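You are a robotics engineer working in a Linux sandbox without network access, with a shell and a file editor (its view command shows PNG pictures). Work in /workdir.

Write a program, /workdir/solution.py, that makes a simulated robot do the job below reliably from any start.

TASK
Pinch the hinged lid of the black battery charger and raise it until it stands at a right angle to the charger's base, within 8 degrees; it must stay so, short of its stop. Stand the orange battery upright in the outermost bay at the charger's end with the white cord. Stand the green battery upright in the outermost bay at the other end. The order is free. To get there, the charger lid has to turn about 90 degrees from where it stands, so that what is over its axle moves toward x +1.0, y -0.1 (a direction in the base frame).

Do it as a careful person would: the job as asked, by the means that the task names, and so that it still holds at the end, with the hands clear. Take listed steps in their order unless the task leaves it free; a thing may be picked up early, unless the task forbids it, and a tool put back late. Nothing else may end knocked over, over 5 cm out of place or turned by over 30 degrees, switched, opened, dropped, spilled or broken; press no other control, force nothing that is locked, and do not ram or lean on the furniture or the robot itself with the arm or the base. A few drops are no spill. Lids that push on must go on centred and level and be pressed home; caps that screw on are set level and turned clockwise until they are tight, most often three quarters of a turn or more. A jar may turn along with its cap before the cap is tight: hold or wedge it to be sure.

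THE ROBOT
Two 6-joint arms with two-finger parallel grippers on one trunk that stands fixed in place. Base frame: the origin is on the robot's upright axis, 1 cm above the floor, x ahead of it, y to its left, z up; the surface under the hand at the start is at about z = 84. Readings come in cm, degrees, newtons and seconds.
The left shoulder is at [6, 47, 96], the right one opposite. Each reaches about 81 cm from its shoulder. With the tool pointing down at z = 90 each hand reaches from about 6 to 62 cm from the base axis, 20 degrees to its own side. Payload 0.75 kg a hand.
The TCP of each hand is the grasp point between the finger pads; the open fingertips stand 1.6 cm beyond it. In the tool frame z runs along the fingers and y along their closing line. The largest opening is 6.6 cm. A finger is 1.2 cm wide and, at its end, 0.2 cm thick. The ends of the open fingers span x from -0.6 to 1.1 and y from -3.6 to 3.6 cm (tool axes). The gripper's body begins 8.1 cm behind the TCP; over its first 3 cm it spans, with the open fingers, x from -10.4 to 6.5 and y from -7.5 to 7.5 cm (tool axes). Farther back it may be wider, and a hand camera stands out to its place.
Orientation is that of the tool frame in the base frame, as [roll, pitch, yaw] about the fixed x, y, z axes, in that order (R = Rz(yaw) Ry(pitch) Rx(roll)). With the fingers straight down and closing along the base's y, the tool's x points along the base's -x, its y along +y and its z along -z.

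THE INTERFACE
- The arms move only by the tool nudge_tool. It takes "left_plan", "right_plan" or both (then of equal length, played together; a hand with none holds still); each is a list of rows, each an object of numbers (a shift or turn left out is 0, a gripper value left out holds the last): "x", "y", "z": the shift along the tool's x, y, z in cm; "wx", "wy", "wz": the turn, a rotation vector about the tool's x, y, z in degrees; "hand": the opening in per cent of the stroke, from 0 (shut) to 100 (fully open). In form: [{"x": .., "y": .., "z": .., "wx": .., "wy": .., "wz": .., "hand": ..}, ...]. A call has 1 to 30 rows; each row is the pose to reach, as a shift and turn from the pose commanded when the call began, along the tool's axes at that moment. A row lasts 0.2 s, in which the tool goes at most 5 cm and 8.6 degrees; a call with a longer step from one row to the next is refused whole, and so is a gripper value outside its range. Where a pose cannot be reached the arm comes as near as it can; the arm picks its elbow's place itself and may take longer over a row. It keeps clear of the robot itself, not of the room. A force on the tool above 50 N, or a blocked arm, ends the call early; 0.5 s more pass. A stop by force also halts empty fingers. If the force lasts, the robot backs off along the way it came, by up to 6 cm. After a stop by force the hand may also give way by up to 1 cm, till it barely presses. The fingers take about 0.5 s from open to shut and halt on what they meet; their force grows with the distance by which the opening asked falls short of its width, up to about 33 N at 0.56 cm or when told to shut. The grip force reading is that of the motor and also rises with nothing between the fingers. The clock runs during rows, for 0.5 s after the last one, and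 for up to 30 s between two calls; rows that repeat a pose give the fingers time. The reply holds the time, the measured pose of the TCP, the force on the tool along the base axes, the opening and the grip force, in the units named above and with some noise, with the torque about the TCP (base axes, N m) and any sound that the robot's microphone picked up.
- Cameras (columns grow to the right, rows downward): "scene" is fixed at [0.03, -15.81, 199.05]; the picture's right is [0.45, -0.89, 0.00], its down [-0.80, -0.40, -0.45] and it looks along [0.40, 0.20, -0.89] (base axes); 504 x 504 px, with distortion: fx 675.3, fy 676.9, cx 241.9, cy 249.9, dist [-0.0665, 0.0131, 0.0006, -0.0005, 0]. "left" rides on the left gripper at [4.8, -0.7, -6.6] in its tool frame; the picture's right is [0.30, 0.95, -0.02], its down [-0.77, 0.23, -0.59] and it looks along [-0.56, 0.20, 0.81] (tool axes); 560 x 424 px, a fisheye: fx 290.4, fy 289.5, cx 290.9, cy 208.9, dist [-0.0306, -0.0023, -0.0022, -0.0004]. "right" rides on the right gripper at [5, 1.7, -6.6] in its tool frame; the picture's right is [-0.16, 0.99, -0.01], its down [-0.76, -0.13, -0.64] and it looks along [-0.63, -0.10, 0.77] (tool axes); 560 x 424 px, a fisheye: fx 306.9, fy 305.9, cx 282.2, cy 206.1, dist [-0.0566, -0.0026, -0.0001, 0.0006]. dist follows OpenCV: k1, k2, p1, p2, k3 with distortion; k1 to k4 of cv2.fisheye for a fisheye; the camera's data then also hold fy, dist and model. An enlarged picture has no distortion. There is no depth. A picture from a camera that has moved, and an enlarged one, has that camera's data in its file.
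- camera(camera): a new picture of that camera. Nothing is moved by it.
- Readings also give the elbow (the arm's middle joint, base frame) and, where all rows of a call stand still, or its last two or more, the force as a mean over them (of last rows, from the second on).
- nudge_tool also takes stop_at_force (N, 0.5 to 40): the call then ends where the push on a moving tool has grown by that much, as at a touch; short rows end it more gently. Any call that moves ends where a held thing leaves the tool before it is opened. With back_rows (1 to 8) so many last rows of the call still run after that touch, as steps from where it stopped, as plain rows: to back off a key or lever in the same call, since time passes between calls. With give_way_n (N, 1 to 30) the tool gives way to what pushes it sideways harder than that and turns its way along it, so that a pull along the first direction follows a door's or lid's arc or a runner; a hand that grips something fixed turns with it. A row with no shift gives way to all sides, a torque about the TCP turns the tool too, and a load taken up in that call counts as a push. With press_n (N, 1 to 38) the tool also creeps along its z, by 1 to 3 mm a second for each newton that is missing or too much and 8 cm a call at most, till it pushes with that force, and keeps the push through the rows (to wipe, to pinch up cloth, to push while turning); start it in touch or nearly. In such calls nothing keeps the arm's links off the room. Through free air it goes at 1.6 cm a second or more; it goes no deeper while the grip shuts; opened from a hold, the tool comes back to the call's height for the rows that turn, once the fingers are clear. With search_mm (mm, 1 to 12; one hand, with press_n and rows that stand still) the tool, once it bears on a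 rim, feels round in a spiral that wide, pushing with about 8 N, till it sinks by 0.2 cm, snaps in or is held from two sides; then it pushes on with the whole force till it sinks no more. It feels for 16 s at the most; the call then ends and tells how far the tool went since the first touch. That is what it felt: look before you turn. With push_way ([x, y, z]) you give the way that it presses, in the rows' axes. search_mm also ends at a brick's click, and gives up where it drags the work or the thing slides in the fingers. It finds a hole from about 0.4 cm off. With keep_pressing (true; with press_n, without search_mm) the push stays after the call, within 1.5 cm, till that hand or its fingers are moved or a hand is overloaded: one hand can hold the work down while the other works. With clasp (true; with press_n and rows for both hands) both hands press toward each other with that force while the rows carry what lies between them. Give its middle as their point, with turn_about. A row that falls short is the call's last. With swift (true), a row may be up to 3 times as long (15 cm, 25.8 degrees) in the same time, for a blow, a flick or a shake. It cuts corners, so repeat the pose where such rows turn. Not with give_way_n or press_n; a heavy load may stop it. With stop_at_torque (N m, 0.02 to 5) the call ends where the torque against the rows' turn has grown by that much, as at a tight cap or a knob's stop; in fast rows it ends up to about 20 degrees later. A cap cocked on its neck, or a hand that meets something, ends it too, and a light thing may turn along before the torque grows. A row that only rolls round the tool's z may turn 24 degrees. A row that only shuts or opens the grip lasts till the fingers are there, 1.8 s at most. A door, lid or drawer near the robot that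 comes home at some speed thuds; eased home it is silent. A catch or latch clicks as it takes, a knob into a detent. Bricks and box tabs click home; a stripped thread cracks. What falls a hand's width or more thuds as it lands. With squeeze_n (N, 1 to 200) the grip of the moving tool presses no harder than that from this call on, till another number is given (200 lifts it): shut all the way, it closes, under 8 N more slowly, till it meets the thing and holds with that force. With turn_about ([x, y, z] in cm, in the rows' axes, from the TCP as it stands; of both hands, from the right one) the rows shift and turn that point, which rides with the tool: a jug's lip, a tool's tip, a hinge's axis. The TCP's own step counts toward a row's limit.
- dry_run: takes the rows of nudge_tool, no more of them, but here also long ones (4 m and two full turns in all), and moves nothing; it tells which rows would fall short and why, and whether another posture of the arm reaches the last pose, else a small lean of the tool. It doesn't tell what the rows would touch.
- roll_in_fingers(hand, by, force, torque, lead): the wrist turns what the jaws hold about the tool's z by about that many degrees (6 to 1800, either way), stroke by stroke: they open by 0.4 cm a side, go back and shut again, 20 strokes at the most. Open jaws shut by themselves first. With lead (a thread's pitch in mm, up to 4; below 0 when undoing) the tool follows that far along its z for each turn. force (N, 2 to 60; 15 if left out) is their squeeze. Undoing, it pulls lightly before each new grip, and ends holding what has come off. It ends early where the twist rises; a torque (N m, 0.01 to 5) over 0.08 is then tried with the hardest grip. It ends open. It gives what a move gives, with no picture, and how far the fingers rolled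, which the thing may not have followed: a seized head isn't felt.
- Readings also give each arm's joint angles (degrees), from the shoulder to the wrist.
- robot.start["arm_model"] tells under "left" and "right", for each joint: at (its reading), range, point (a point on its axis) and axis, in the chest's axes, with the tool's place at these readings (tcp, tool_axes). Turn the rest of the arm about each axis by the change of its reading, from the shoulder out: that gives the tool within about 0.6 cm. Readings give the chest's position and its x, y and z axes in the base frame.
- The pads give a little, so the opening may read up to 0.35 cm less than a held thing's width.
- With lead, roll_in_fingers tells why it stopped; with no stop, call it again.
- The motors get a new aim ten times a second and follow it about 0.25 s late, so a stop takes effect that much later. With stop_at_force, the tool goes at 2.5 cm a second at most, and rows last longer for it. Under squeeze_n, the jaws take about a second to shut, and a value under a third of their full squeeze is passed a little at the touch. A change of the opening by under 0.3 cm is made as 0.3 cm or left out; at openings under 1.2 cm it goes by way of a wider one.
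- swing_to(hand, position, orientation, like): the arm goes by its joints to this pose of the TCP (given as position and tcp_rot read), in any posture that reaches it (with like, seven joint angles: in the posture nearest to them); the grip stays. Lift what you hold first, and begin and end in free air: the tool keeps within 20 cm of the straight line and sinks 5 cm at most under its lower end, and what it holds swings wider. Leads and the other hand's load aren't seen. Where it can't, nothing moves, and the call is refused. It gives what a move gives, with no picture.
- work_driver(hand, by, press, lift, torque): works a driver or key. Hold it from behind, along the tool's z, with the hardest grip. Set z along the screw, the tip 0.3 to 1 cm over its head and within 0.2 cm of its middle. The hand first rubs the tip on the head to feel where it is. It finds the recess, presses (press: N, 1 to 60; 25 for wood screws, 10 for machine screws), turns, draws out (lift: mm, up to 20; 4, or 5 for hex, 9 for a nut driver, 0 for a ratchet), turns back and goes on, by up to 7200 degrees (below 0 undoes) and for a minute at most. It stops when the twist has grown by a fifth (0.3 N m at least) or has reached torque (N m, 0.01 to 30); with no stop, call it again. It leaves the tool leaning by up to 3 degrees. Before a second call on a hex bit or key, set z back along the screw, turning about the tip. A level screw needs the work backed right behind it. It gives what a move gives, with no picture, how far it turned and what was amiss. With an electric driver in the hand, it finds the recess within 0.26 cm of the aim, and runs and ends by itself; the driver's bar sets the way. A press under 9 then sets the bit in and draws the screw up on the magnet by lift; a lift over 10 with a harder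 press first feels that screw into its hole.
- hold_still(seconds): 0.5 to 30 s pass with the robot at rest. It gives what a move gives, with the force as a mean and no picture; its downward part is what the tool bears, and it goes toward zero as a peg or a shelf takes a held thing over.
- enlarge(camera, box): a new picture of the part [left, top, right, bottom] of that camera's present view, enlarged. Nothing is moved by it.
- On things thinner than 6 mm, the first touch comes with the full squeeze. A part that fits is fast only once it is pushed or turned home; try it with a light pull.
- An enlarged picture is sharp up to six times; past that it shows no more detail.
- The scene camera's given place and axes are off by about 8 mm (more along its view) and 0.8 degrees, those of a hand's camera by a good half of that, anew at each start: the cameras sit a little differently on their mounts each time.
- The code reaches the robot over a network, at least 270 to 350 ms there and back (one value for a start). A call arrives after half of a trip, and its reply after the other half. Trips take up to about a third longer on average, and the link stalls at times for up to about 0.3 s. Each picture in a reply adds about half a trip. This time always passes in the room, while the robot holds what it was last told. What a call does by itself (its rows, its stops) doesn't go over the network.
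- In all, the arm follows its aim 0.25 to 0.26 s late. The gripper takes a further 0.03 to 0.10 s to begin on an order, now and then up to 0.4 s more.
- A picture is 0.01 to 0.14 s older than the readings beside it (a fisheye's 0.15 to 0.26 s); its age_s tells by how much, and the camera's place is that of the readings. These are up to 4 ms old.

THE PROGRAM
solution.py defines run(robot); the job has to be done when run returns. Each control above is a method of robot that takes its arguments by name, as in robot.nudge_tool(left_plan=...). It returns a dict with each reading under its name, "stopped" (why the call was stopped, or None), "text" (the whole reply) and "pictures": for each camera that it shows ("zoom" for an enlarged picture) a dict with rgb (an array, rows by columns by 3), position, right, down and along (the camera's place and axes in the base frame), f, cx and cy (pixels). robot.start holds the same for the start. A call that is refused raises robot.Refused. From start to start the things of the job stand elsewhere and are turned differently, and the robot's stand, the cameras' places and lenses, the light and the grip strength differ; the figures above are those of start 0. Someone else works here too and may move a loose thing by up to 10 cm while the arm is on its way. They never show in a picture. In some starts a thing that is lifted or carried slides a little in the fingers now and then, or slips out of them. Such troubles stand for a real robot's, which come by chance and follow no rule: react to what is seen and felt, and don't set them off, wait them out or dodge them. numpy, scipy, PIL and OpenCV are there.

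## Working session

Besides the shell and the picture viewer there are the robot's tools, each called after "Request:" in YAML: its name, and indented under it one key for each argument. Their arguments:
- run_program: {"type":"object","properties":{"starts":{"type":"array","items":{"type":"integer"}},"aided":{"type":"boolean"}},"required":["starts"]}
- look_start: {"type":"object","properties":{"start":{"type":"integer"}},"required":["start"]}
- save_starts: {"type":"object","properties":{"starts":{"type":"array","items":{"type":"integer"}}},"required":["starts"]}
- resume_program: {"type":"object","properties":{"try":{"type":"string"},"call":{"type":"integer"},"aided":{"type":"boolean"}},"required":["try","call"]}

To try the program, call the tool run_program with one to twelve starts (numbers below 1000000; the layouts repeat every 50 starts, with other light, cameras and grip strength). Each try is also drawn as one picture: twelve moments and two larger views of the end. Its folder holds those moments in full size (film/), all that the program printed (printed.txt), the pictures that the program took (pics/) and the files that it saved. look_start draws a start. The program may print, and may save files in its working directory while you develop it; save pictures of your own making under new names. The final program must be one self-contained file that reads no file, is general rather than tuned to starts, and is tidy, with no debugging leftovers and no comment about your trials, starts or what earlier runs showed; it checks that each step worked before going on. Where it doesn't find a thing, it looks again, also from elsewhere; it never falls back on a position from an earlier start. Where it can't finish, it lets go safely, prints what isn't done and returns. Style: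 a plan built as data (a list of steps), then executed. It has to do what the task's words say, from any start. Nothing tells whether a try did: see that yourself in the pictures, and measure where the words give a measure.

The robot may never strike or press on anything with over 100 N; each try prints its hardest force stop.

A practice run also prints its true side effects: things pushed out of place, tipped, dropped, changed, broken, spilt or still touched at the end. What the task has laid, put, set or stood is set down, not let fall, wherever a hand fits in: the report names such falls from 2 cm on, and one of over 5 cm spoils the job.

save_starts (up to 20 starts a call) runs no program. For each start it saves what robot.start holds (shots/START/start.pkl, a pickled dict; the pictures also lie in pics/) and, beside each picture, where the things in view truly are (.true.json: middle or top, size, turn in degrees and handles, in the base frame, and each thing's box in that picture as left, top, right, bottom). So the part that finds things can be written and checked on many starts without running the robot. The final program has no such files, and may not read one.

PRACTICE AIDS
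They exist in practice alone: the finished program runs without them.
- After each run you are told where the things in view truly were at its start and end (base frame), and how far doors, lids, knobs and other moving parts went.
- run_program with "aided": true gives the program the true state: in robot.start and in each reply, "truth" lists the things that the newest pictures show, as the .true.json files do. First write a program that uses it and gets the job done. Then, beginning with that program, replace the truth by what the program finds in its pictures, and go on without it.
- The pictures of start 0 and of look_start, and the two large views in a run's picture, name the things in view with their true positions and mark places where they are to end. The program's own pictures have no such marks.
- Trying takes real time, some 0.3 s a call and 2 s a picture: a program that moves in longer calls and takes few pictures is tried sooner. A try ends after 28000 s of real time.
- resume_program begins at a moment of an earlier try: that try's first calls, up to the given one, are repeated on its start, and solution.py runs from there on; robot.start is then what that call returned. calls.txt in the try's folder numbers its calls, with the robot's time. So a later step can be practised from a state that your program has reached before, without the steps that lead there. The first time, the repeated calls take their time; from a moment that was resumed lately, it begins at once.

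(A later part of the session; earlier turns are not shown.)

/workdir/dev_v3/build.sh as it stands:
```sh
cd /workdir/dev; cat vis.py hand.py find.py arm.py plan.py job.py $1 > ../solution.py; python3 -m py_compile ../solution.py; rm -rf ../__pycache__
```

```bash
cd /workdir && cat dev/job.py
```

```text
# ---------------------------------------------------------------- the job

OVERLOOK, SIDE_VIEW = (-23, 20, 28), (-12, 24, 22)

# A held battery over a bay: its foot's height over the deck, the shift by which it would miss
# the bay's mouth on its way down, that way, and its tilt.
Aim = namedtuple("Aim", "height miss down tilt")


class Job:
    """What is known of the things, and the skills that handle them.

    The charger's pose anchors all other poses: a hand learns where it is by looking at it.
    """

    def __init__(self, robot):
        readings = dict(robot.start)
        self.arms = [Arm(robot, name, readings) for name in ("left", "right")]
        self.scene = SceneCamera(robot)
        self.troubles = (Trouble, robot.Refused)
        self.charger, self.cord_side, self.lid = None, None, 0.0
        self.batteries, self.seats, self.least_tint = {}, {}, {}
        self.tries = {colour: Counter() for colour in TINT_LIMITS}

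    def other(self, arm):
        return self.arms[arm is self.arms[0]]

    def bay(self, colour):
        side = self.cord_side if colour == "orange" else -self.cord_side
        return self.charger @ frame((0, side * BAYS[-1], BAY_FLOOR))

    def battery_points(self, without=None):
        return np.vstack([np.zeros((0, 3))] + [apply(pose, battery_wire())
                         for colour, pose in self.batteries.items() if colour != without])

    def obstacles(self, colour):
        """The base; the posts and lid; the plug and what lies behind; the other battery."""
        case = np.vstack([wire(charger_shape(self.lid).solids),
                          apply(lid_turn(self.lid), lid_shape().rows[::4, :3])])
        behind = np.vstack([grid((1, 7, 0), (7, 13, 4.5), 1.5) * [1, self.cord_side, 1],
                            grid((7, -36, 0), (7, 36, 8), 2)])
        parts = case[case[:, 2] <= DECK], case[case[:, 2] > DECK], behind
        return [apply(self.charger, part) for part in parts] + [self.battery_points(colour)]

    # ------------------------------------------------------------ seeing

    def overlook(self, arm, charger, target=MIDDLE, eye=OVERLOOK):
        mirror = np.array([1, arm.side, 1])
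        arm.move(charger @ arm.facing(mirror * eye, mirror * target), 4.0)

    def find_charger(self):
        for arm in self.arms:
            arm.is_at(arm.read_pose)
        self.park()
        for camera in (self.scene, *self.arms):
            if camera is not self.scene:
                self.overlook(camera, frame((np.mean(AREA_X), 0, ROUGH_TABLE)))
            best = FAIR_SUPPORT
            for guess in charger_candidates(camera.look(), charger_shape(self.lid))[:6]:
                picture = camera.look(apply(guess, MIDDLE), 14)
                pose, support = fit_charger(picture, guess, self.lid, NEAR)
                if support > best:
                    best, self.charger = support, levelled(picture, pose)
                if best > SURE_SUPPORT:
                    break
            if best > FAIR_SUPPORT:
                return
        raise Trouble("the charger is not in view")

    def locate(self, arm, spread, battery=None):
        """A picture of the charger, with a battery near it, and the charger's pose as seen."""
        if battery is None:
            picture = arm.look(apply(self.charger, (0, 0, 4 + self.lid / 45)), 10)
        else:
            ends = apply(self.charger, (-1, 0, 2)), apply(battery, 1.5 * EZ)
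            picture = arm.look(np.mean(ends, axis=0), 6 + norm(ends[1] - ends[0]) / 2)
        other = self.other(arm)
        picture.block(other.solids(other.gap), other.pose, 0.25)
        hands = picture.blockers
        for pose in self.batteries.values():
            picture.block([BATTERY], pose, 0.1)
        lid = self.lid if battery is None else None
        seen, support = fit_charger(picture, self.charger, lid, spread)
        if support <= FAIR_SUPPORT:
            raise Trouble("the charger is not where it was")
        picture.blockers = hands
        return picture, seen

    def sight(self, arm, spread, battery=None):
        """Looks at the charger to learn where the hand truly is."""
        picture, seen = self.locate(arm, spread, battery)
        tool = self.charger @ inv(seen) @ arm.pose
        if norm((tool - arm.read_pose)[:, 3]) > 6:
            raise Trouble("the charger has moved")
        arm.is_at(tool)
        picture.pose = arm.pose @ arm.mount
        return picture

    def track(self, arm):
        """Looks with a hand that has kept still, to learn how far the charger has slid."""
        _, seen = self.locate(arm, NEAR)
        slide = apply(seen - self.charger, MIDDLE) * [1, 1, 0]
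        self.charger = frame(self.charger[:3, 3] + slide, turn(heading(seen[:3, 0]) * EZ))
        if norm(slide) > 2.5:
            raise Trouble("the charger has moved")

    def view_charger(self, eye=OVERLOOK):
        """Pictures of the charger from both hands."""
        for arm in self.arms:
            self.overlook(arm, self.charger, eye=eye)
            arm.calibrate()
        pictures = [self.sight(arm, ROUGH) for arm in self.arms]
        self.anchor(pictures)
        return pictures

    def anchor(self, pictures):
        """Moves the charger's and the hands' poses together, to agree with the arms' readings."""
        left, right = self.arms
        yaw = (heading((left.read_pose - right.read_pose)[:, 3])
               - heading((left.pose - right.pose)[:, 3]))
        motion = (frame(-(left.offset + right.offset) / 2)
                  @ about((left.pose + right.pose)[:3, 3] / 2, turn(yaw * EZ)))
        self.charger = motion @ self.charger
        for arm, picture in zip(self.arms, pictures):
            arm.is_at(motion @ arm.pose)
            picture.pose = motion @ picture.pose

    def find_cord(self, pictures):
        """Tells at which end the white cord crosses the charger's case."""
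        def leftward(views):
            return sum(arm.side * cord_cover(view, self.charger, arm.side)
                       for arm, view in zip(self.arms, views))

        evidence = leftward(pictures)
        if abs(evidence) < 0.07:
            evidence += leftward(self.view_charger(SIDE_VIEW))
        self.cord_side = 1 if evidence > 0 else -1

    def survey(self):
        """Finds the charger, the angle of its lid, and which batteries stand in its bays."""
        pictures = None
        if self.charger is not None:
            with suppress(Trouble):
                pictures = self.view_charger()
        if pictures is None:
            self.find_charger()
            pictures = self.view_charger()
        for _ in range(3):
            expected, self.lid = self.lid, lid_angle(pictures, self.charger)
            if abs(self.lid - expected) < 2.5:
                break
            pictures = [self.sight(arm, NEAR) for arm in self.arms]
        if self.cord_side is None:
            self.find_cord(pictures)
        for picture in pictures:
            picture.block(charger_shape(self.lid).solids, self.charger, 0.03)
        for colour in TINT_LIMITS:
            self.least_tint[colour] = least_tint(pictures, self.charger, colour)
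        fits = [Fit(battery_shape(), pictures, self.charger @ frame((0, y, BAY_FLOOR)),
                    (0.1, 0.1, 0.5, 3, 3, 0), EZ).search(30, 4, 0.1) for y in BAYS]
        self.seats = {colour: pose for pose, support in sorted(fits, key=lambda fit: fit[1])
                      for colour in TINT_LIMITS
                      if support > 0.43 and self.has_colour(pictures, pose, colour)}
        self.batteries.update({colour: at_rest(pose) for colour, pose in self.seats.items()})

    def has_colour(self, pictures, battery, colour):
        return any(sleeve_tint(picture, battery, colour) > self.least_tint[colour]
                   for picture in pictures)

    def lookouts(self, side):
        """Brings the cameras in turn to where they see the table, and yields their views."""
        arms = sorted(self.arms, key=lambda arm: -arm.side * side)
        for targets, aside in (((MIDDLE, (-15, 13, 0)), 13), (((0, 22, 0), (-15, 28, 0)), 32)):
            for arm, target in product(arms, targets):
                self.overlook(arm, self.charger, target)
                yield arm, arm.look()
            self.park()
            for arm in arms:
                middle = apply(self.charger, (-7, aside * arm.side, 0))
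                yield self.scene, self.scene.look(middle, 20)

    def find_battery(self, colour):
        """Looks where the battery was last seen, and then all over the table."""
        if colour in self.seats:
            return True
        last = [self.batteries.pop(colour)] if colour in self.batteries else []
        best, least = 0.0, self.least_tint[colour]
        for camera, view in self.lookouts(((last + [self.bay(colour)])[0] - self.charger)[1, 3]):
            guesses = [(None, pose) for pose in last
                       if view.shows(apply(inv(view.pose) @ pose, [EZ]))[0]]
            for _, guess in distinct(guesses + battery_guesses(view, colour, self.charger), 3, 180):
                picture = camera.look(apply(guess, SLEEVE / 2 * EZ), 5)
                for score, pose in batteries_in(picture, colour, self.charger, least):
                    if score > best:
                        best, self.batteries[colour] = score, pose
                if best > 0.68:
                    return True
        return best > 0

    def fit_battery(self, colour, pictures, spreads):
        """The battery's pose in close pictures; a wider search has to fit clearly better."""
        best, needed = None, 0.38
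        for spread in spreads:
            pose, support = Fit(battery_shape(), pictures, self.batteries[colour], spread,
                                GRIP_HEIGHT * EZ).search(200, 10, 0.1)
            if support > needed and self.has_colour(pictures, pose, colour):
                best, needed = pose, support + 0.05
        if best is None:
            raise Trouble(f"the {colour} battery is not where it was")
        return best

    # ------------------------------------------------------------ the lid

    def lid_is_upright(self):
        return abs(self.lid - 90) < 4

    def raise_lid(self):
        """One hand steadies the light charger while the other pinches the lid and swings it up."""
        for colour in TINT_LIMITS:
            self.find_battery(colour)
        batteries = apply(inv(self.charger), self.battery_points())
        lifter, lift, holder, hold = choose_lid_grips(
            self.arms, self.charger, self.cord_side, batteries)
        self.overlook(lifter, self.charger)
        self.sight(lifter, ROUGH)

        def steadying(back):
            return self.charger @ steadying_pose(holder, *hold, back)

        clear = holder.facing((raised(steadying(8), 6) @ holder.mount)[:3, 3],
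                              apply(self.charger, 2 * MIDDLE))
        holder.move(clear)
        self.sight(holder, ROUGH)
        holder.grip(0, 20)
        holder.move(steadying(3), 1.5)
        self.sight(holder, NEAR)
        holder.move(raised(steadying(0), 0.4), 0.8)
        holder.settle(raised(steadying(0), 0.4), 0.2)
        holder.move(steadying(0), 0.5, learn=0)
        press = 2.0 * (0.55 * unit((holder.shoulder - self.charger[:3, 3]) * [1, 1, 0]) - EZ)
        holder.push(press)
        self.track(lifter)
        self.swing_lid(lifter, lift)
        holder.push(-press)
        holder.move(steadying(3), 1.0)
        holder.move(clear)
        holder.grip(Arm.STROKE)

    def swing_lid(self, arm, angles):
        """Pinches the handle and, if it is between the fingers, leads it round the hinge."""
        def pinching(lid, back=0):
            return self.charger @ backed(pinch_pose(arm, *angles, lid), back)

        arm.move(pinching(self.lid, 6), gap=4.5)
        self.sight(arm, ROUGH)
        arm.move(pinching(self.lid, 2.5), 1.5, gap=2.2)
        self.sight(arm, FINE)
        arm.move(pinching(self.lid), 0.8)
        arm.settle(pinching(self.lid))
        arm.grip(0, 6)
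        if 0.3 < arm.gap < 0.9:
            goal = 90 + 1.5 * np.sign(90 - self.lid)
            arc = np.linspace(self.lid, goal, int(abs(goal - self.lid) / 2.5) + 2)[1:]
            for part in np.array_split(arc, len(arc) // 10 + 1):
                arm.follow([pinching(lid) for lid in part], learn=0.4)
                self.lid = part[-1]
        arm.grip(2.0)
        arm.lag = Arm.LAG.copy()
        arm.move(pinching(self.lid, 3), 0.6)
        arm.move(pinching(self.lid, 9), gap=Arm.STROKE)
        self.overlook(arm, self.charger)

    # ------------------------------------------------------------ the batteries

    def is_placed(self, colour):
        return colour in self.seats and norm((self.seats[colour] - self.bay(colour))[:, 3]) < 0.5

    def place(self, colour):
        """Stands the battery in its bay, or else lays it where the next attempt can take it up."""
        if abs(self.lid - 90) > 12:
            raise Trouble("the lid is in the way")
        if not self.find_battery(colour):
            raise Trouble(f"the {colour} battery is not in view")
        planner = TransferPlanner(self.arms, self.charger, self.bay(colour), self.obstacles(colour))
        transfer = planner.plan(self.batteries[colour], self.tries[colour])
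        arm, watcher = transfer.arm, self.other(transfer.arm)
        self.tries[colour] = self.tries[colour] + Counter([arm]) if transfer.to_bay else Counter()
        watcher.move(watcher.home, 4.0)
        self.pick(arm, colour, transfer)
        arm.carry(transfer.way)
        if transfer.to_bay:
            self.approach(arm, colour)
            self.insert(arm, colour)
        arm.release()

    def pick(self, arm, colour, transfer):
        """Nears the battery in stages, with a look at each, and grips it."""
        upright = stands(self.batteries[colour])
        opening, tilt = (4.0, 3) if upright else (transfer.width + 1.7, 6)
        arm.move(raised(backed(self.batteries[colour] @ transfer.grip, 7), 4 if upright else 12))
        for back, step, spread in ((7, 3.0, 1.2), (3, 1.5, 0.5), (0, 0.8, 0.25)):
            battery = self.batteries[colour]
            arm.move(backed(battery @ transfer.grip, back), step, gap=opening if back < 7 else None)
            picture = arm.look(apply(battery, LENGTH / 2 * EZ), 4 + 2.5 * spread)
            picture.block(base_shape().solids, self.charger, -spread)
            spreads = np.outer([1, 2], [spread] * 3 + [tilt, tilt, 0])
            seen = at_rest(self.fit_battery(colour, [picture], spreads))
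            error = frame(apply(battery - seen, GRIP_HEIGHT * EZ))
            if norm(error[:3, 3]) > 3:
                raise Trouble(f"the {colour} battery has moved")
            arm.is_at(error @ arm.pose)
            self.batteries[colour] = error @ seen
        arm.settle(self.batteries[colour] @ transfer.grip, tries=4 if upright else 2)
        arm.grip(0, 30)
        if abs(arm.gap + 0.1 - transfer.width) > 0.4:
            raise Trouble(f"the fingers missed the {colour} battery")
        arm.held, arm.trail = inv(transfer.grip), [arm.read_pose]

    def approach(self, arm, colour):
        """Brings the held battery over the deck, and the other hand to watch it from the side."""
        bay, watcher = self.bay(colour), self.other(arm)
        post = bay @ watcher.facing(np.array([-9, 20 * watcher.side, 12]), 3 * EZ)
        watcher.move(raised(backed(post, 5), 5), 4.0)
        self.measure(arm, colour, ROUGH)
        self.hover(arm, bay @ frame((-2, 0, 0)))
        watcher.move(post)
        self.measure(arm, colour, NEAR)

    def measure(self, arm, colour, spread):
        """Finds from both hands' cameras how the held battery hangs over the charger."""
        self.batteries[colour] = arm.pose @ arm.held
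        pictures = [self.sight(arm, min(spread, NEAR), arm.pose @ arm.held),
                    self.sight(self.other(arm), spread, arm.pose @ arm.held)]
        for picture in pictures:
            picture.block(base_shape().solids, self.charger, 0.03)
        self.batteries[colour] = arm.pose @ arm.held
        self.batteries[colour] = self.fit_battery(
            colour, pictures, ((0.3, 0.3, 0.3, 5, 5, 0), (0.6, 0.6, 1.2, 14, 14, 0)))
        arm.held = inv(arm.pose) @ self.batteries[colour]
        pictures[1].blockers = []
        foot = sleeve_tint(pictures[1], self.batteries[colour], colour, up_to=0.7)
        if spread != FINE and foot < self.least_tint[colour]:
            raise Trouble(f"the two cameras disagree on the {colour} battery")

    def aim(self, arm, bay):
        foot = (arm.pose @ arm.held)[:3, 3]
        down, way = arm.way_down(foot), apply(bay, (DECK - BAY_FLOOR) * EZ) - foot
        return Aim(-way[2], way + way[2] * down, down, angle((arm.pose @ arm.held)[:3, 2], EZ))

    def hover(self, arm, bay):
        """Brings the held battery upright over a place on the deck, rising first if it is low."""
        if self.aim(arm, bay).height < 0.6:
            arm.move(raised(arm.pose, HOVER - self.aim(arm, bay).height), 0.5)
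        for _ in range(5):
            if self.aim(arm, bay).height < 0.6:
                arm.push(0.4 * EZ)
        battery, aim = arm.pose @ arm.held, self.aim(arm, bay)
        upright = about(battery[:3, 3], turn_onto(battery[:3, 2], EZ))
        goal = frame(aim.miss + (aim.height - 1.0) * aim.down) @ upright @ arm.pose
        if angle(goal[:3, 2], -EZ) > 78:
            raise Trouble("the battery has turned in the fingers")
        arm.move(goal, 1.0)

    def creep(self, arm, bay, level):
        """Centres the held battery by small steps and sinks it to a level, or until it lands."""
        idle, lowest = 0.0, np.inf
        for _ in range(60):
            height, miss, down, _ = self.aim(arm, bay)
            centred = norm(miss) < 0.04 + 0.2 * max(height - max(level, 0.3), 0) or height < -0.2
            if height < lowest - 0.1:
                idle, lowest = 0.0, height
            if centred and height < level or idle > 0.75:
                return
            sink = 0.15 if centred or height < 0.08 else 0.0
            idle += sink * (height < 0.2)
            sideways = 0 if norm(miss) < 0.025 else np.clip(0.7 * norm(miss), 0.04, 0.15)
            arm.push(sideways * unit(miss) + sink * down)

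    def align(self, arm, colour):
        """Brings the battery's foot just over the bay's mouth, as the cameras see it."""
        bay = self.bay(colour)
        for _ in range(4):
            aim = self.aim(arm, bay)
            if aim.height < 0.15 or norm(aim.miss) > 0.8 or aim.tilt > 2.5:
                self.hover(arm, bay)
            self.creep(arm, bay, 0.7)
            self.measure(arm, colour, FINE)
            aim = self.aim(arm, bay)
            if norm(aim.miss) < (0.07 if aim.height > -0.2 else 0.3):
                return

    def insert(self, arm, colour):
        """Lowers the held battery to its bay's floor, aligning it anew if it lands on the rim."""
        bay = self.bay(colour)
        for _ in range(5):
            self.align(arm, colour)
            self.creep(arm, bay, -0.35)
            for _ in range(4):
                self.measure(arm, colour, FINE)
                aim = self.aim(arm, bay)
                if aim.height > -0.2 or norm(aim.miss) > 0.5:
                    break
                depth = min(DECK - BAY_FLOOR, apply(inv(arm.held), FINGERTIP)[:, 2].min() - 0.1)
                if aim.height + depth < 0.6:
                    return
                arm.move(raised(arm.pose, -depth - aim.height), 0.4, learn=0)
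        raise Trouble(f"the {colour} battery does not go into its bay")

    # ------------------------------------------------------------ getting clear

    def take_back(self, arm):
        """Sets a held battery down where it was taken up, unless its foot is in a bay."""
        x, y, z = (inv(self.charger) @ arm.pose @ arm.held)[:3, 3]
        if abs(x) < 0.6 and abs(y) < 4.2 and z < DECK - 0.6:
            return
        origin, *way = map(arm.as_true, arm.trail)
        sunk = self.charger[2, 3] - apply(origin @ arm.held, battery_wire())[:, 2].min()
        arm.carry([raised(arm.pose, HOVER), *way[::-1], raised(origin, max(sunk, 0))])

    def let_go(self):
        """Sets down what is held and takes both hands clear, the higher one first."""
        for arm in sorted(self.arms, key=lambda arm: -arm.pose[2, 3]):
            with suppress(*self.troubles):
                if arm.held is not None and arm.gap > 1.0:
                    self.take_back(arm)
            with suppress(*self.troubles):
                if arm.pose[2, 3] < ROUGH_TABLE + 19:
                    arm.release()
        with suppress(*self.troubles):
            self.park()

    def park(self):
        for arm in self.arms:
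            arm.swing_home()
            arm.calibrate()


Step = namedtuple("Step", "goal action check arguments attempts")

PLAN = [
    Step("raise the lid to a right angle", Job.raise_lid, Job.lid_is_upright, (), 4),
    Step("stand the orange battery in the outer bay at the cord's end",
         Job.place, Job.is_placed, ("orange",), 8),
    Step("stand the green battery in the outer bay at the other end",
         Job.place, Job.is_placed, ("green",), 8),
]
FAILED_SURVEYS = 3


def run(robot):
    """Looks, takes the first step of the plan that is still open, and looks again."""
    job, attempts, open_steps = Job(robot), Counter(), PLAN
    while attempts[None] < FAILED_SURVEYS:
        step = None
        try:
            job.survey()
            open_steps = [step for step in PLAN if not step.check(job, *step.arguments)]
            step = next((step for step in open_steps if attempts[step] < step.attempts), None)
            if step is None:
                break
            step.action(job, *step.arguments)
        except job.troubles as trouble:
            print("Trouble:", trouble)
            job.let_go()
        attempts[step] += 1
    job.let_go()
    for step in open_steps:
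        print("Not done:", step.goal)
```

```bash
cd /workdir && cat > solution.py <<'EOF'
def run(robot):
    for _ in range(4):
        robot.hold_still(seconds=30)
    robot.camera(camera="scene")
EOF
ls runs/019_start999920; tail -30 runs/019_start999920/printed.txt; ls runs/019_start999920/film
```

```text
calls.txt
film
film.png
log.pkl
pics
printed.txt
solution.py
trace.txt
lid 88.5 wall 754
00_0s.png
01_26s.png
02_43s.png
03_65s.png
04_88s.png
05_107s.png
06_138s.png
07_167s.png
08_211s.png
09_265s.png
10_311s.png
11_384s.png
```

Request:
run_program:
  starts: [999920,777717,31410,500008]

```text
start 999920: the program ran to its end; ended at 124 s after 5 calls; force stops 0; side effects: none; picture: runs/020_start999920/film.png
truly, at the start (base frame, cm): charger lid middle [45.9, 4.1, 93.0], turned to -0.0 degrees (shut 0.0, open 100.0); rechargeable battery middle [31.0, 21.0, 88.3], turned -26.0 degrees; first charger bay top [45.1, 7.7, 87.0], turned -93.0 degrees; rechargeable battery middle [39.4, -16.8, 88.3], turned -170.0 degrees; fourth charger bay top [44.8, 0.6, 87.0], turned -93.0 degrees; battery charger plug middle [46.0, -6.3, 88.0], turned -117.0 degrees; battery charger middle [45.0, 4.2, 89.2], turned -93.0 degrees; battery charger cord middle [47.1, 0.2, 89.6]; torch crank middle [58.7, -7.7, 92.2], turned to 0.0 degrees (shut 0.0, open 360.0); linen napkin middle [65.5, 16.2, 85.9], its own corners [[52.2, 28.4, 85.8], [53.4, 2.9, 85.8], [78.8, 4.3, 85.8], [77.4, 29.3, 85.8]], 98% lying open; torch switch middle [63.8, -10.8, 90.6], slid to 0.0 (shut 0.0, open 0.8); dynamo torch middle [62.0, -8.6, 88.3], turned -52.0 degrees; soap flaker crank middle [58.5, -34.5, 95.6], turned to 0.0 degrees (shut 0.0, open 360.0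)
truly, at the end (base frame, cm): charger lid middle [45.9, 4.1, 93.0], turned to -0.0 degrees (shut 0.0, open 100.0); rechargeable battery middle [31.0, 21.0, 88.3], turned -26.0 degrees; first charger bay top [45.1, 7.7, 87.0], turned -93.0 degrees; rechargeable battery middle [39.4, -16.8, 88.3], turned -170.0 degrees; fourth charger bay top [44.8, 0.6, 87.0], turned -93.0 degrees; battery charger plug middle [46.0, -6.3, 88.0], turned -117.0 degrees; battery charger middle [45.0, 4.2, 89.2], turned -93.0 degrees; battery charger cord middle [47.1, 0.2, 89.6]; torch crank middle [58.7, -7.7, 92.2], turned to 0.0 degrees (shut 0.0, open 360.0); linen napkin middle [65.5, 16.2, 85.9], its own corners [[52.2, 28.4, 85.8], [53.4, 2.9, 85.8], [78.8, 4.3, 85.8], [77.4, 29.3, 85.8]], 98% lying open; torch switch middle [63.8, -10.8, 90.6], slid to 0.0 (shut 0.0, open 0.8); dynamo torch middle [62.0, -8.6, 88.3], turned -52.0 degrees; soap flaker crank middle [58.5, -34.5, 95.6], turned to 0.0 degrees (shut 0.0, open 360.0)
truly, parts that move: charger lid turns from 0 (shut) to 100 (open) degrees: -0 at the start, -0 to -0 on the way, -0 at the end; torch crank turns from 0 (shut) to 360 (open) degrees: 0 at the start, 0 to 0 on the way, 0 at the end; torch switch slides from 0 (shut) to 8 (open) mm: 0 at the start, 0 to 0 on the way, 0 at the end; soap flaker crank turns from 0 (shut) to 360 (open) degrees: 0 at the start, 0 to 0 on the way, 0 at the end

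start 777717: the program ran to its end; ended at 124 s after 5 calls; force stops 0; side effects: none; picture: runs/020_start777717/film.png
truly, at the start (base frame, cm): charger lid middle [49.7, -4.3, 91.7], turned to -0.0 degrees (shut 0.0, open 100.0); rechargeable battery middle [37.0, 14.7, 87.0], turned 111.0 degrees; first charger bay top [49.0, -0.6, 85.7], turned -95.0 degrees; rechargeable battery middle [41.6, -17.1, 87.0], turned -119.0 degrees; fourth charger bay top [48.5, -7.8, 85.7], turned -95.0 degrees; battery charger cord middle [51.5, -8.5, 88.4]; battery charger middle [48.8, -4.2, 87.9], turned -95.0 degrees; battery charger plug middle [52.5, -13.8, 86.5], turned -99.0 degrees; torch crank middle [62.6, -14.5, 91.0], turned to 0.0 degrees (shut 0.0, open 360.0); torch switch middle [64.2, -20.2, 89.3], slid to 0.0 (shut 0.0, open 0.8); dynamo torch middle [64.4, -17.4, 87.0], turned -94.0 degrees
truly, at the end (base frame, cm): charger lid middle [49.7, -4.3, 91.7], turned to -0.0 degrees (shut 0.0, open 100.0); rechargeable battery middle [37.0, 14.7, 87.0], turned 111.0 degrees; first charger bay top [49.0, -0.6, 85.7], turned -95.0 degrees; rechargeable battery middle [41.6, -17.1, 87.0], turned -119.0 degrees; fourth charger bay top [48.5, -7.8, 85.7], turned -95.0 degrees; battery charger cord middle [51.5, -8.5, 88.4]; battery charger middle [48.8, -4.2, 87.9], turned -95.0 degrees; battery charger plug middle [52.5, -13.8, 86.5], turned -99.0 degrees; torch crank middle [62.6, -14.5, 91.0], turned to 0.0 degrees (shut 0.0, open 360.0); torch switch middle [64.2, -20.2, 89.3], slid to 0.0 (shut 0.0, open 0.8); dynamo torch middle [64.4, -17.4, 87.0], turned -94.0 degrees
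truly, parts that move: charger lid turns from 0 (shut) to 100 (open) degrees: -0 at the start, -0 to -0 on the way, -0 at the end; torch crank turns from 0 (shut) to 360 (open) degrees: 0 at the start, 0 to 0 on the way, 0 at the end; torch switch slides from 0 (shut) to 8 (open) mm: 0 at the start, 0 to 0 on the way, 0 at the end

start 31410: the program ran to its end; ended at 124 s after 5 calls; force stops 0; side effects: none; picture: runs/020_start31410/film.png
truly, at the start (base frame, cm): charger lid middle [47.1, 1.7, 92.6], turned to -0.0 degrees (shut 0.0, open 100.0); rechargeable battery middle [45.8, 10.1, 87.9], turned 106.0 degrees; first charger bay top [46.4, 5.4, 86.6], turned -94.0 degrees; rechargeable battery middle [30.7, -20.9, 87.9], turned 5.0 degrees; fourth charger bay top [45.9, -1.8, 86.6], turned -94.0 degrees; battery charger plug middle [49.7, -8.4, 87.5], turned -106.0 degrees; battery charger middle [46.2, 1.8, 88.8], turned -94.0 degrees; battery charger cord middle [48.7, -2.5, 89.0]; torch crank middle [59.1, -8.9, 91.9], turned to 0.0 degrees (shut 0.0, open 360.0); soap flaker crank middle [58.9, -37.1, 95.2], turned to 0.0 degrees (shut 0.0, open 360.0); torch switch middle [63.0, -13.4, 90.2], slid to 0.0 (shut 0.0, open 0.8); dynamo torch middle [62.0, -10.8, 87.9], turned -69.0 degrees
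truly, at the end (base frame, cm): charger lid middle [47.1, 1.7, 92.6], turned to -0.0 degrees (shut 0.0, open 100.0); rechargeable battery middle [45.8, 10.1, 87.9], turned 106.0 degrees; first charger bay top [46.4, 5.4, 86.6], turned -94.0 degrees; rechargeable battery middle [30.7, -20.9, 87.9], turned 5.0 degrees; fourth charger bay top [45.9, -1.8, 86.6], turned -94.0 degrees; battery charger plug middle [49.7, -8.4, 87.5], turned -106.0 degrees; battery charger middle [46.2, 1.8, 88.8], turned -94.0 degrees; battery charger cord middle [48.7, -2.5, 89.0]; torch crank middle [59.1, -8.9, 91.9], turned to 0.0 degrees (shut 0.0, open 360.0); soap flaker crank middle [58.9, -37.1, 95.2], turned to 0.0 degrees (shut 0.0, open 360.0); torch switch middle [63.0, -13.4, 90.2], slid to 0.0 (shut 0.0, open 0.8); dynamo torch middle [62.0, -10.8, 87.9], turned -69.0 degrees
truly, parts that move: charger lid turns from 0 (shut) to 100 (open) degrees: -0 at the start, -0 to -0 on the way, -0 at the end; torch crank turns from 0 (shut) to 360 (open) degrees: 0 at the start, 0 to 0 on the way, 0 at the end; soap flaker crank turns from 0 (shut) to 360 (open) degrees: 0 at the start, 0 to 0 on the way, 0 at the end; torch switch slides from 0 (shut) to 8 (open) mm: 0 at the start, 0 to 0 on the way, 0 at the end

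start 500008: the program ran to its end; ended at 124 s after 5 calls; force stops 0; side effects: none; picture: runs/020_start500008/film.png
truly, at the start (base frame, cm): charger lid middle [47.7, 1.9, 91.8], turned to -0.0 degrees (shut 0.0, open 100.0); rechargeable battery middle [36.9, 18.6, 87.1], turned -128.0 degrees; first charger bay top [47.1, 5.6, 85.8], turned -95.0 degrees; rechargeable battery middle [39.7, -19.5, 87.1], turned -96.0 degrees; fourth charger bay top [46.4, -1.6, 85.8], turned -95.0 degrees; battery charger cord middle [49.4, -2.6, 88.7]; battery charger plug middle [50.1, -8.1, 86.6], turned -100.0 degrees; battery charger middle [46.7, 2.0, 88.0], turned -95.0 degrees; torch switch middle [56.9, -16.7, 89.4], slid to 0.0 (shut 0.0, open 0.8); torch crank middle [60.4, -11.8, 91.1], turned to 0.0 degrees (shut 0.0, open 360.0); dynamo torch middle [59.3, -15.1, 87.1], turned -146.0 degrees; soap flaker crank middle [59.2, -37.1, 94.4], turned to 0.0 degrees (shut 0.0, open 360.0)
truly, at the end (base frame, cm): charger lid middle [47.7, 1.9, 91.8], turned to -0.0 degrees (shut 0.0, open 100.0); rechargeable battery middle [36.9, 18.6, 87.1], turned -128.0 degrees; first charger bay top [47.1, 5.6, 85.8], turned -95.0 degrees; rechargeable battery middle [39.7, -19.5, 87.1], turned -96.0 degrees; fourth charger bay top [46.4, -1.6, 85.8], turned -95.0 degrees; battery charger cord middle [49.4, -2.6, 88.7]; battery charger plug middle [50.1, -8.1, 86.6], turned -100.0 degrees; battery charger middle [46.7, 2.0, 88.0], turned -95.0 degrees; torch switch middle [56.9, -16.7, 89.4], slid to 0.0 (shut 0.0, open 0.8); torch crank middle [60.4, -11.8, 91.1], turned to 0.0 degrees (shut 0.0, open 360.0); dynamo torch middle [59.3, -15.1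, 87.1], turned -146.0 degrees; soap flaker crank middle [59.2, -37.1, 94.4], turned to 0.0 degrees (shut 0.0, open 360.0)
truly, parts that move: charger lid turns from 0 (shut) to 100 (open) degrees: -0 at the start, -0 to -0 on the way, -0 at the end; torch switch slides from 0 (shut) to 8 (open) mm: 0 at the start, 0 to 0 on the way, 0 at the end; torch crank turns from 0 (shut) to 360 (open) degrees: 0 at the start, 0 to 0 on the way, 0 at the end; soap flaker crank turns from 0 (shut) to 360 (open) degrees: 0 at the start, 0 to 0 on the way, 0 at the end
```

```bash
cd /workdir && sh dev/build.sh && cat runs/019_start999920/trace.txt | grep -v creep | head -80; ls runs/019_start999920/pics | head -100; cat dev/show.py; cat dev/debug.py; cat dev/faults.py | head -20
```

```text
   fit#0 calibrate [-0.5   0.33  1.01] [-0.  -0.1 -0. ] sup 0.95
   fit#1 calibrate [ 0.39 -0.1  -0.71] [-0.1  0.1  0.3] sup 0.94
   fit#2 fit_charger [-0.16 -0.16  0.26] [ 0.   0.6 -1.7] sup 0.72
   fit#3 fit_charger [ 0.53 -0.95  1.75] [-4.9  2.2  2.4] sup 0.73
  sight left [-0.6  -0.01 -0.98] [-3.5  1.6  4.4]
   fit#4 fit_charger [2.82 0.53 1.53] [-1.9 -2.6  1.3] sup 0.61
  sight right [-2.34 -0.6  -1.21] [-2.3  0.7  2.5]
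  cord 1.0 0.035
  cord -1.0 0.248
   fit#5 survey [-0.03 -0.05  0.07] [ 1.8 -0.6  0. ] sup 0.22
   fit#6 survey [-0.03  0.02  0.1 ] [-0.9 -0.1  0. ] sup 0.22
   fit#7 survey [-0.02 -0.04 -0.45] [ 2.7 -1.2 -0. ] sup 0.30
   fit#8 survey [ 0.02  0.   -0.  ] [-0.5  0.3 -0. ] sup 0.26
SURVEY t 12.3 [45.22  4.74 86.09] yaw -0.5 lid 0.3 cord -1 [0.42 0.18]
   fit#9 batteries_in [ 0.    0.02 -0.06] [ 0.3 -1.4  0. ] sup 0.67
  cand 0.80 orange [ -4.69 -21.38  -0.06] [0. 0. 1.] tint 0.83
   fit#10 batteries_in [-0.54 -0.06  0.67] [ 3.8 -0.4  0. ] sup 0.45
   fit#11 batteries_in [-0.56 -0.02 -0.74] [4.  0.2 0. ] sup 0.43
   fit#12 batteries_in [-0.23 -0.11 -0.37] [-2.1  0.3 -0. ] sup 0.12
   fit#13 batteries_in [ 0.09 -0.35  0.25] [-0.6  0.6 -0. ] sup 0.14
   fit#14 batteries_in [-0.21 -0.44 -0.04] [ 0.1 -0.3 -0. ] sup 0.11
FOUND t 19.9 orange [ -4.69 -21.38  -0.06] [0. 0. 1.]
   fit#15 batteries_in [-0.06  0.03  0.01] [ 0.5  0.5 -0. ] sup 0.69
  cand 0.75 green [-14.76  16.2    0.01] [0. 0. 1.] tint 0.46
   fit#16 batteries_in [-0.11  0.04 -0.16] [ 0.5 -0.3 -0. ] sup 0.32
   fit#17 batteries_in [ 0.   -0.03  0.14] [ 1.2  1.1 -0. ] sup 0.31
   fit#18 batteries_in [-0.18 -0.88  0.22] [-2.7  0.4 -0. ] sup 0.18
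   fit#19 batteries_in [-0.14  0.82 -0.26] [0.8 0.3 0. ] sup 0.20
   fit#20 batteries_in [-0.15 -0.7  -0.27] [ 0.9 -1.  -0. ] sup 0.21
FOUND t 22.6 green [-14.76  16.2    0.01] [0. 0. 1.]
   fit#21 fit_charger [ 0.06 -0.13 -0.13] [-0.  -0.2  0.1] sup 0.63
  sight right [-0.06 -0.25  0.08] [-3.6  1.   0.1]
   fit#22 fit_charger [1.95 0.44 1.17] [-0.4 -2.7  4.1] sup 0.66
  sight left [-0.65  0.24 -0.76] [-0.4  3.4  3.6]
   fit#23 fit_charger [ 0.88  1.14 -0.49] [ 1.8 -0.7  2.2] sup 0.72
  sight left [-1.29 -0.6  -0.39] [2.  1.9 3.9]
   fit#24 fit_charger [ 0.08  0.03 -0.01] [-0.   0.  -1.1] sup 0.64
TRACK [45.3   4.78 86.09] yaw -1.6
   fit#25 fit_charger [ 0.24 -0.08  0.39] [-0.2 -5.7 -0.5] sup 0.60
  sight right [ 0.56 -0.28  0.3 ] [1.5 1.6 2.6]
   fit#26 fit_charger [-0.14  0.22  0.12] [ 0.5 -0.   0.2] sup 0.63
  sight right [ 0.69 -0.44  0.2 ] [1.6 1.1 2.5]
   fit#27 fit_charger [-3.85 -3.59 -0.15] [-3.7  4.  -4.8] sup 0.61
  sight left [-0.42  0.53  0.02] [-5.  1.  2.]
   fit#28 fit_charger [ 3.17 -2.56 -0.07] [-2.5 -3.  -3.7] sup 0.57
  sight right [-0.34 -0.04  0.61] [-3.5  1.6  0.9]
   fit#29 fit_charger [ 0.04 -0.05 -0.08] [-0.1 -0.3 -0. ] sup 0.64
  sight left [ 0.1   0.3  -0.12] [-4.7  1.3  2.2]
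   fit#30 fit_charger [-0.18 -0.15  0.24] [-0.8  0.7 -0.4] sup 0.61
  sight right [-0.03 -0.55 -0.4 ] [-3.6  0.5  0.9]
   fit#31 survey [0.04 0.02 0.61] [0.2 1.2 0. ] sup 0.22
   fit#32 survey [ 0.02  0.05 -0.33] [-1.7  0.1  0. ] sup 0.22
   fit#33 survey [-0.05  0.05 -1.65] [-2.5 -2.7  0. ] sup 0.22
   fit#34 survey [-0.03  0.04 -0.09] [-1.1 -1.4  0. ] sup 0.24
SURVEY t 99.6 [45.68  4.45 85.78] yaw -1.9 lid 88.7 cord -1 [0.42 0.18]
   fit#35 batteries_in [-0.02  0.01 -0.05] [ 0.7 -1.5  0. ] sup 0.66
  cand 0.80 orange [ -4.64 -21.25  -0.05] [0. 0. 1.] tint 0.83
   fit#36 batteries_in [-0.01 -0.   -0.11] [ 4.8 -2.2  0. ] sup 0.40
   fit#37 batteries_in [-0.58  0.08 -0.72] [ 2.8  0.  -0. ] sup 0.39
   fit#38 batteries_in [ 0.04  0.37 -0.27] [-0.1 -0.5  0. ] sup 0.12
   fit#39 batteries_in [ 0.08 -0.34  0.22] [-1.1  0.2 -0. ] sup 0.14
   fit#40 batteries_in [0.05 0.37 0.4 ] [0.5 0.8 0. ] sup 0.13
FOUND t 114.0 orange [ -4.64 -21.25  -0.05] [0. 0. 1.]
PLAN right cost 1.43 1.44 True [ 0.37  0.33 -0.87] [-6.3 -3.6  4.2] [0. 0. 1.]
   fit#41 fit_battery [-0.96 -0.11 -0.66] [-0.9  0.7  0. ] sup 0.71
   fit#42 fit_battery [-0.91 -0.08 -0.72] [-1.1  1.   0. ] sup 0.71
   fit#43 fit_battery [-0.17  0.19  0.16] [-0.8  1.2  0. ] sup 0.79
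   fit#44 fit_battery [-0.16  0.2   0.15] [-1.   1.4  0. ] sup 0.79
   fit#45 fit_battery [-0.02 -0.03  0.07] [-0.5  0.9  0. ] sup 0.82
   fit#46 fit_battery [-0.02 -0.02  0.07] [-0.5  1.   0. ] sup 0.82
PICKED right 1.24 [ 45.  21. 105. -13.  25.  15.] [ 1.1  -0.61  0.02]
   fit#47 fit_charger [0.68 0.17 0.62] [-0.4  2.1 -0.8] sup 0.69
  sight right [ 0.32 -0.88 -0.88] [-3.5 -1.5 -0. ]
   fit#48 fit_charger [2.1  0.45 1.59] [-1.2 -2.8  4. ] sup 0.67
  sight left [-0.47 -0.04 -1.16] [-0.5  3.7  3.5]
   fit#49 fit_battery [0.07 0.1  0.16] [-0.2 -0.4 -0. ] sup 0.55
   fit#50 fit_battery [0.07 0.1  0.16] [-0.3 -0.4 -0. ] sup 0.56
 MEASURE t 148.8 orange h -0.02 miss [68.38 -0.8 ] mm tilt 2.0 held [0.02 0.03 0.68] [-0.5   0.01 -0.87] 1.24
   fit#51 fit_charger [ 0.2  -0.34 -0.4 ] [ 0.8 -2.7  1.3] sup 0.70
  sight right [ 0.29 -0.41 -0.32] [-3.2  1.3  1.3]
000_left.json
000_left.png
000_right.json
000_right.png
000_scene.json
000_scene.png
002_left.json
002_left.png
004_right.json
004_right.png
005_scene.json
005_scene.png
006_zoom.json
006_zoom.png
010_zoom.json
010_zoom.png
011_zoom.json
011_zoom.png
014_right.json
014_right.png
015_zoom.json
015_zoom.png
017_left.json
017_left.png
018_zoom.json
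018_zoom.png
021_zoom.json
021_zoom.png
023_zoom.json
023_zoom.png
028_zoom.json
028_zoom.png
034_zoom.json
034_zoom.png
038_zoom.json
038_zoom.png
040_zoom.json
040_zoom.png
064_zoom.json
064_zoom.png
066_zoom.json
066_zoom.png
067_zoom.json
067_zoom.png
069_zoom.json
069_zoom.png
072_right.json
072_right.png
073_zoom.json
073_zoom.png
078_zoom.json
078_zoom.png
080_zoom.json
080_zoom.png
083_zoom.json
083_zoom.png
094_zoom.json
094_zoom.png
095_zoom.json
095_zoom.png
100_zoom.json
100_zoom.png
101_zoom.json
101_zoom.png
106_zoom.json
106_zoom.png
107_zoom.json
107_zoom.png
136_zoom.json
136_zoom.png
137_zoom.json
137_zoom.png
140_zoom.json
140_zoom.png
141_zoom.json
141_zoom.png
148_zoom.json
148_zoom.png
149_zoom.json
149_zoom.png
152_left.json
152_left.png
153_zoom.json
153_zoom.png
157_zoom.json
157_zoom.png
160_zoom.json
160_zoom.png
162_zoom.json
162_zoom.png
172_zoom.json
172_zoom.png
173_zoom.json
173_zoom.png
177_zoom.json
177_zoom.png
178_zoom.json
178_zoom.png
202_zoom.json
202_zoom.png
import sys; sys.path.insert(0,'/workdir/dev')
from util import *
g={};exec(''.join(open(f'/workdir/dev/{n}.py').read() for n in('vis','hand','find','arm','plan','job')),g); globals().update({k:v for k,v in g.items() if not k.startswith('__')})
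def entry(e):
    sh=Shape();sh.rows=e['rows'].astype(float);sh.solids=[Solid(p) for p in e['solids']]
    return sh,[unpack(g,dict(d,rgb=cv2.imdecode(d['jpg'],1))) for d in e['pics']]
if __name__=='__main__':
    ims=[]
    for arg in sys.argv[3:]:
        run,ks=arg.split(':');L=log(run)
        for k in ks.split(','):
            e=L[int(k)];sh,ps=entry(e)
            for p in ps: ims.append(overlay(g,p,sh,e['pose']))
    sheet(ims,int(sys.argv[1]),size=int(sys.argv[2]))


import pickle, time, sys
np.set_printoptions(precision=2, suppress=True, linewidth=200)
LOG=[];TXT=open('trace.txt','w');STATE={}
def say(*a): print(*a,file=TXT,flush=True)
def pack(pic):
    if not hasattr(pic,'jpg'): pic.jpg=cv2.imencode('.jpg',pic.rgb,[1,97])[1]
    return dict(jpg=pic.jpg,position=pic.pose[:3,3],right=pic.pose[:3,0],down=pic.pose[:3,1],along=pic.pose[:3,2],f=pic.focal[0],fy=pic.focal[1],cx=pic.centre[0],cy=pic.centre[1],model=pic.lens,dist=pic.dist,blockers=[(s.points,m) for s,m in pic.blockers])
_search=Fit.search
def search(self,*a):
    pose,sup=_search(self,*a)
    d=inv(self.pose)@pose
    LOG.append(dict(pics=[pack(p) for p,_ in self.views],rows=self.shape.rows.astype('f4'),solids=[s.points for s in self.shape.solids],guess=self.pose,pose=pose,sup=sup,spread=self.spread,pivot=self.pivot,args=a,by=sys._getframe(1).f_code.co_name))
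    say('   fit#%d %s'%(len(LOG)-1,LOG[-1]['by']),apply(d,self.pivot)-self.pivot,turn_vector(d).round(1),'sup %.2f'%sup)
    return pose,sup
Fit.search=search
def wrap(cls,name,after):
    f=getattr(cls,name)
    def g(self,*a,**k):
        r=f(self,*a,**k);after(self,r,*a);return r
    setattr(cls,name,g)
def rel(j,b): b=inv(j.charger)@b;return '%s %s'%(b[:3,3],b[:3,2])
wrap(Job,'survey',lambda j,r:say('SURVEY t',j.arms[0].readings['t'],j.charger[:3,3],'yaw %.1f lid %.1f'%(heading(j.charger[:3,0]),j.lid),*[c+rel(j,b) for c,b in j.seats.items()],'cord',j.cord_side,np.array(list(j.least_tint.values()))) or STATE.update(job=j))
wrap(Job,'find_battery',lambda j,r,c:say('FOUND t',j.arms[0].readings['t'],c,r and rel(j,j.batteries[c])))
wrap(Job,'pick',lambda j,r,a,*_:say('PICKED',a.name,a.gap,a.joints(a.read_pose).round(0),a.offset))
wrap(TransferPlanner,'plan',lambda p,T,b,t:say('PLAN',T.arm.name,'cost %.2f'%T.cost,T.width,T.to_bay,T.grip[:3,2],rel(p,T.way[-1]@inv(T.grip))))
def _m(j,r,a,c,*_):
    m=j.aim(a,j.bay(c))
    say(' MEASURE t',a.readings['t'],c,'h %.2f'%m.height,'miss',m.miss[:2].round(3)*10,'mm tilt %.1f'%m.tilt,'held',apply(a.held,GRIP_HEIGHT*EZ),a.held[:3,2],a.gap)
wrap(Job,'measure',_m)
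def _s(j,r,a,*_):
    LOG[-1].update(arm=a.name,read=a.read_pose,true=a.pose,charger=j.charger,mount=a.mount,joints=a.readings[a.name+'_joint angles'],lid=j.lid)
    say('  sight',a.name,a.offset,turn_vector(a.skew).round(1))
wrap(Job,'sight',_s)
wrap(Job,'track',lambda j,r,a:say('TRACK',j.charger[:3,3],'yaw %.1f'%heading(j.charger[:3,0])))
_bi=batteries_in
def batteries_in(p,c,ch,least):
    for s,b in _bi(p,c,ch,least):
        say('  cand %.2f'%s,c,(inv(ch)@b)[:3,3],b[:3,2],'tint %.2f'%sleeve_tint(p,b,c));yield s,b
_cc=cord_cover
def cord_cover(*a): r=_cc(*a);say('  cord',a[2],round(r,3));return r
_lg=Job.let_go
def lg(self):
    if sys.exc_info()[1]: say('TROUBLE t',self.arms[0].readings['t'],sys.exc_info()[1])
    _lg(self)
Job.let_go=lg
_creep=Job.creep
def creep(self,arm,bay,level):
    path=[];push=arm.push
    def p(*a): push(*a);h,m,_,_=self.aim(arm,bay);path.append('%.1f,%.1f,%.1f'%(m[0]*10,m[1]*10,h*10))
    arm.push=p
    try: _creep(self,arm,bay,level)
    finally: del arm.push
    say('  creep',level,len(path),' '.join(path))
Job.creep=creep
_run=run
def run(robot):
    t=time.time()
    try: _run(robot)
    finally:
        j=STATE.get('job');print('lid %.1f'%j.lid if j else '','wall %d'%(time.time()-t))
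        pickle.dump(LOG,open('log.pkl','wb'))

TABLE={(675.3, 295.5, 279.2): [('at_green', (-7.5, 3, 0.8), (0, 25, 0))], (655.4, 281.7, 293.2): [('at_orange', (-9, -5, 0.8), (0, 25, 0))], (662.0, 292.7, 293.5): [('stale_charger', (3, 3, 0))], (668.6, 299.6, 314.2): [('front_orange', 30, 1)], (618.0, 297.2, 301.2): [('lid', 60), ('deck_green', 0, 0)], (655.4, 298.1, 291.1): [('lift_green', 30, 0)], (608.3, 300.0, 292.0): [('stale_orange', (-3, 4, 0)), ('stale_green', (1.5, 1.5, 0))], (682.1, 292.6, 290.8): [('stale_charger', (-1, -7, 0))]}

F=[]
def fault(name):
    for f in F:
        if f[0]==name: F.remove(f);say('FAULT',f);return f
def drop(arm,tilt,axis):
    if tilt:
        b=arm.pose@arm.held
        ax=unit(arm.pose[:3,axis]*[1,1,0])
        arm.move(about(apply(b,3*EZ),turn(tilt*ax))@arm.pose,1.5)
    p=arm.pose
    arm.grip(4.0);arm.move(raised(p,3));arm.grip(0,30)
_approach=Job.approach
def approach(self,arm,colour):
    f=fault('front_'+colour)
    if f: drop(arm,*f[1:])
    f=fault('at_'+colour)
    if f:
```

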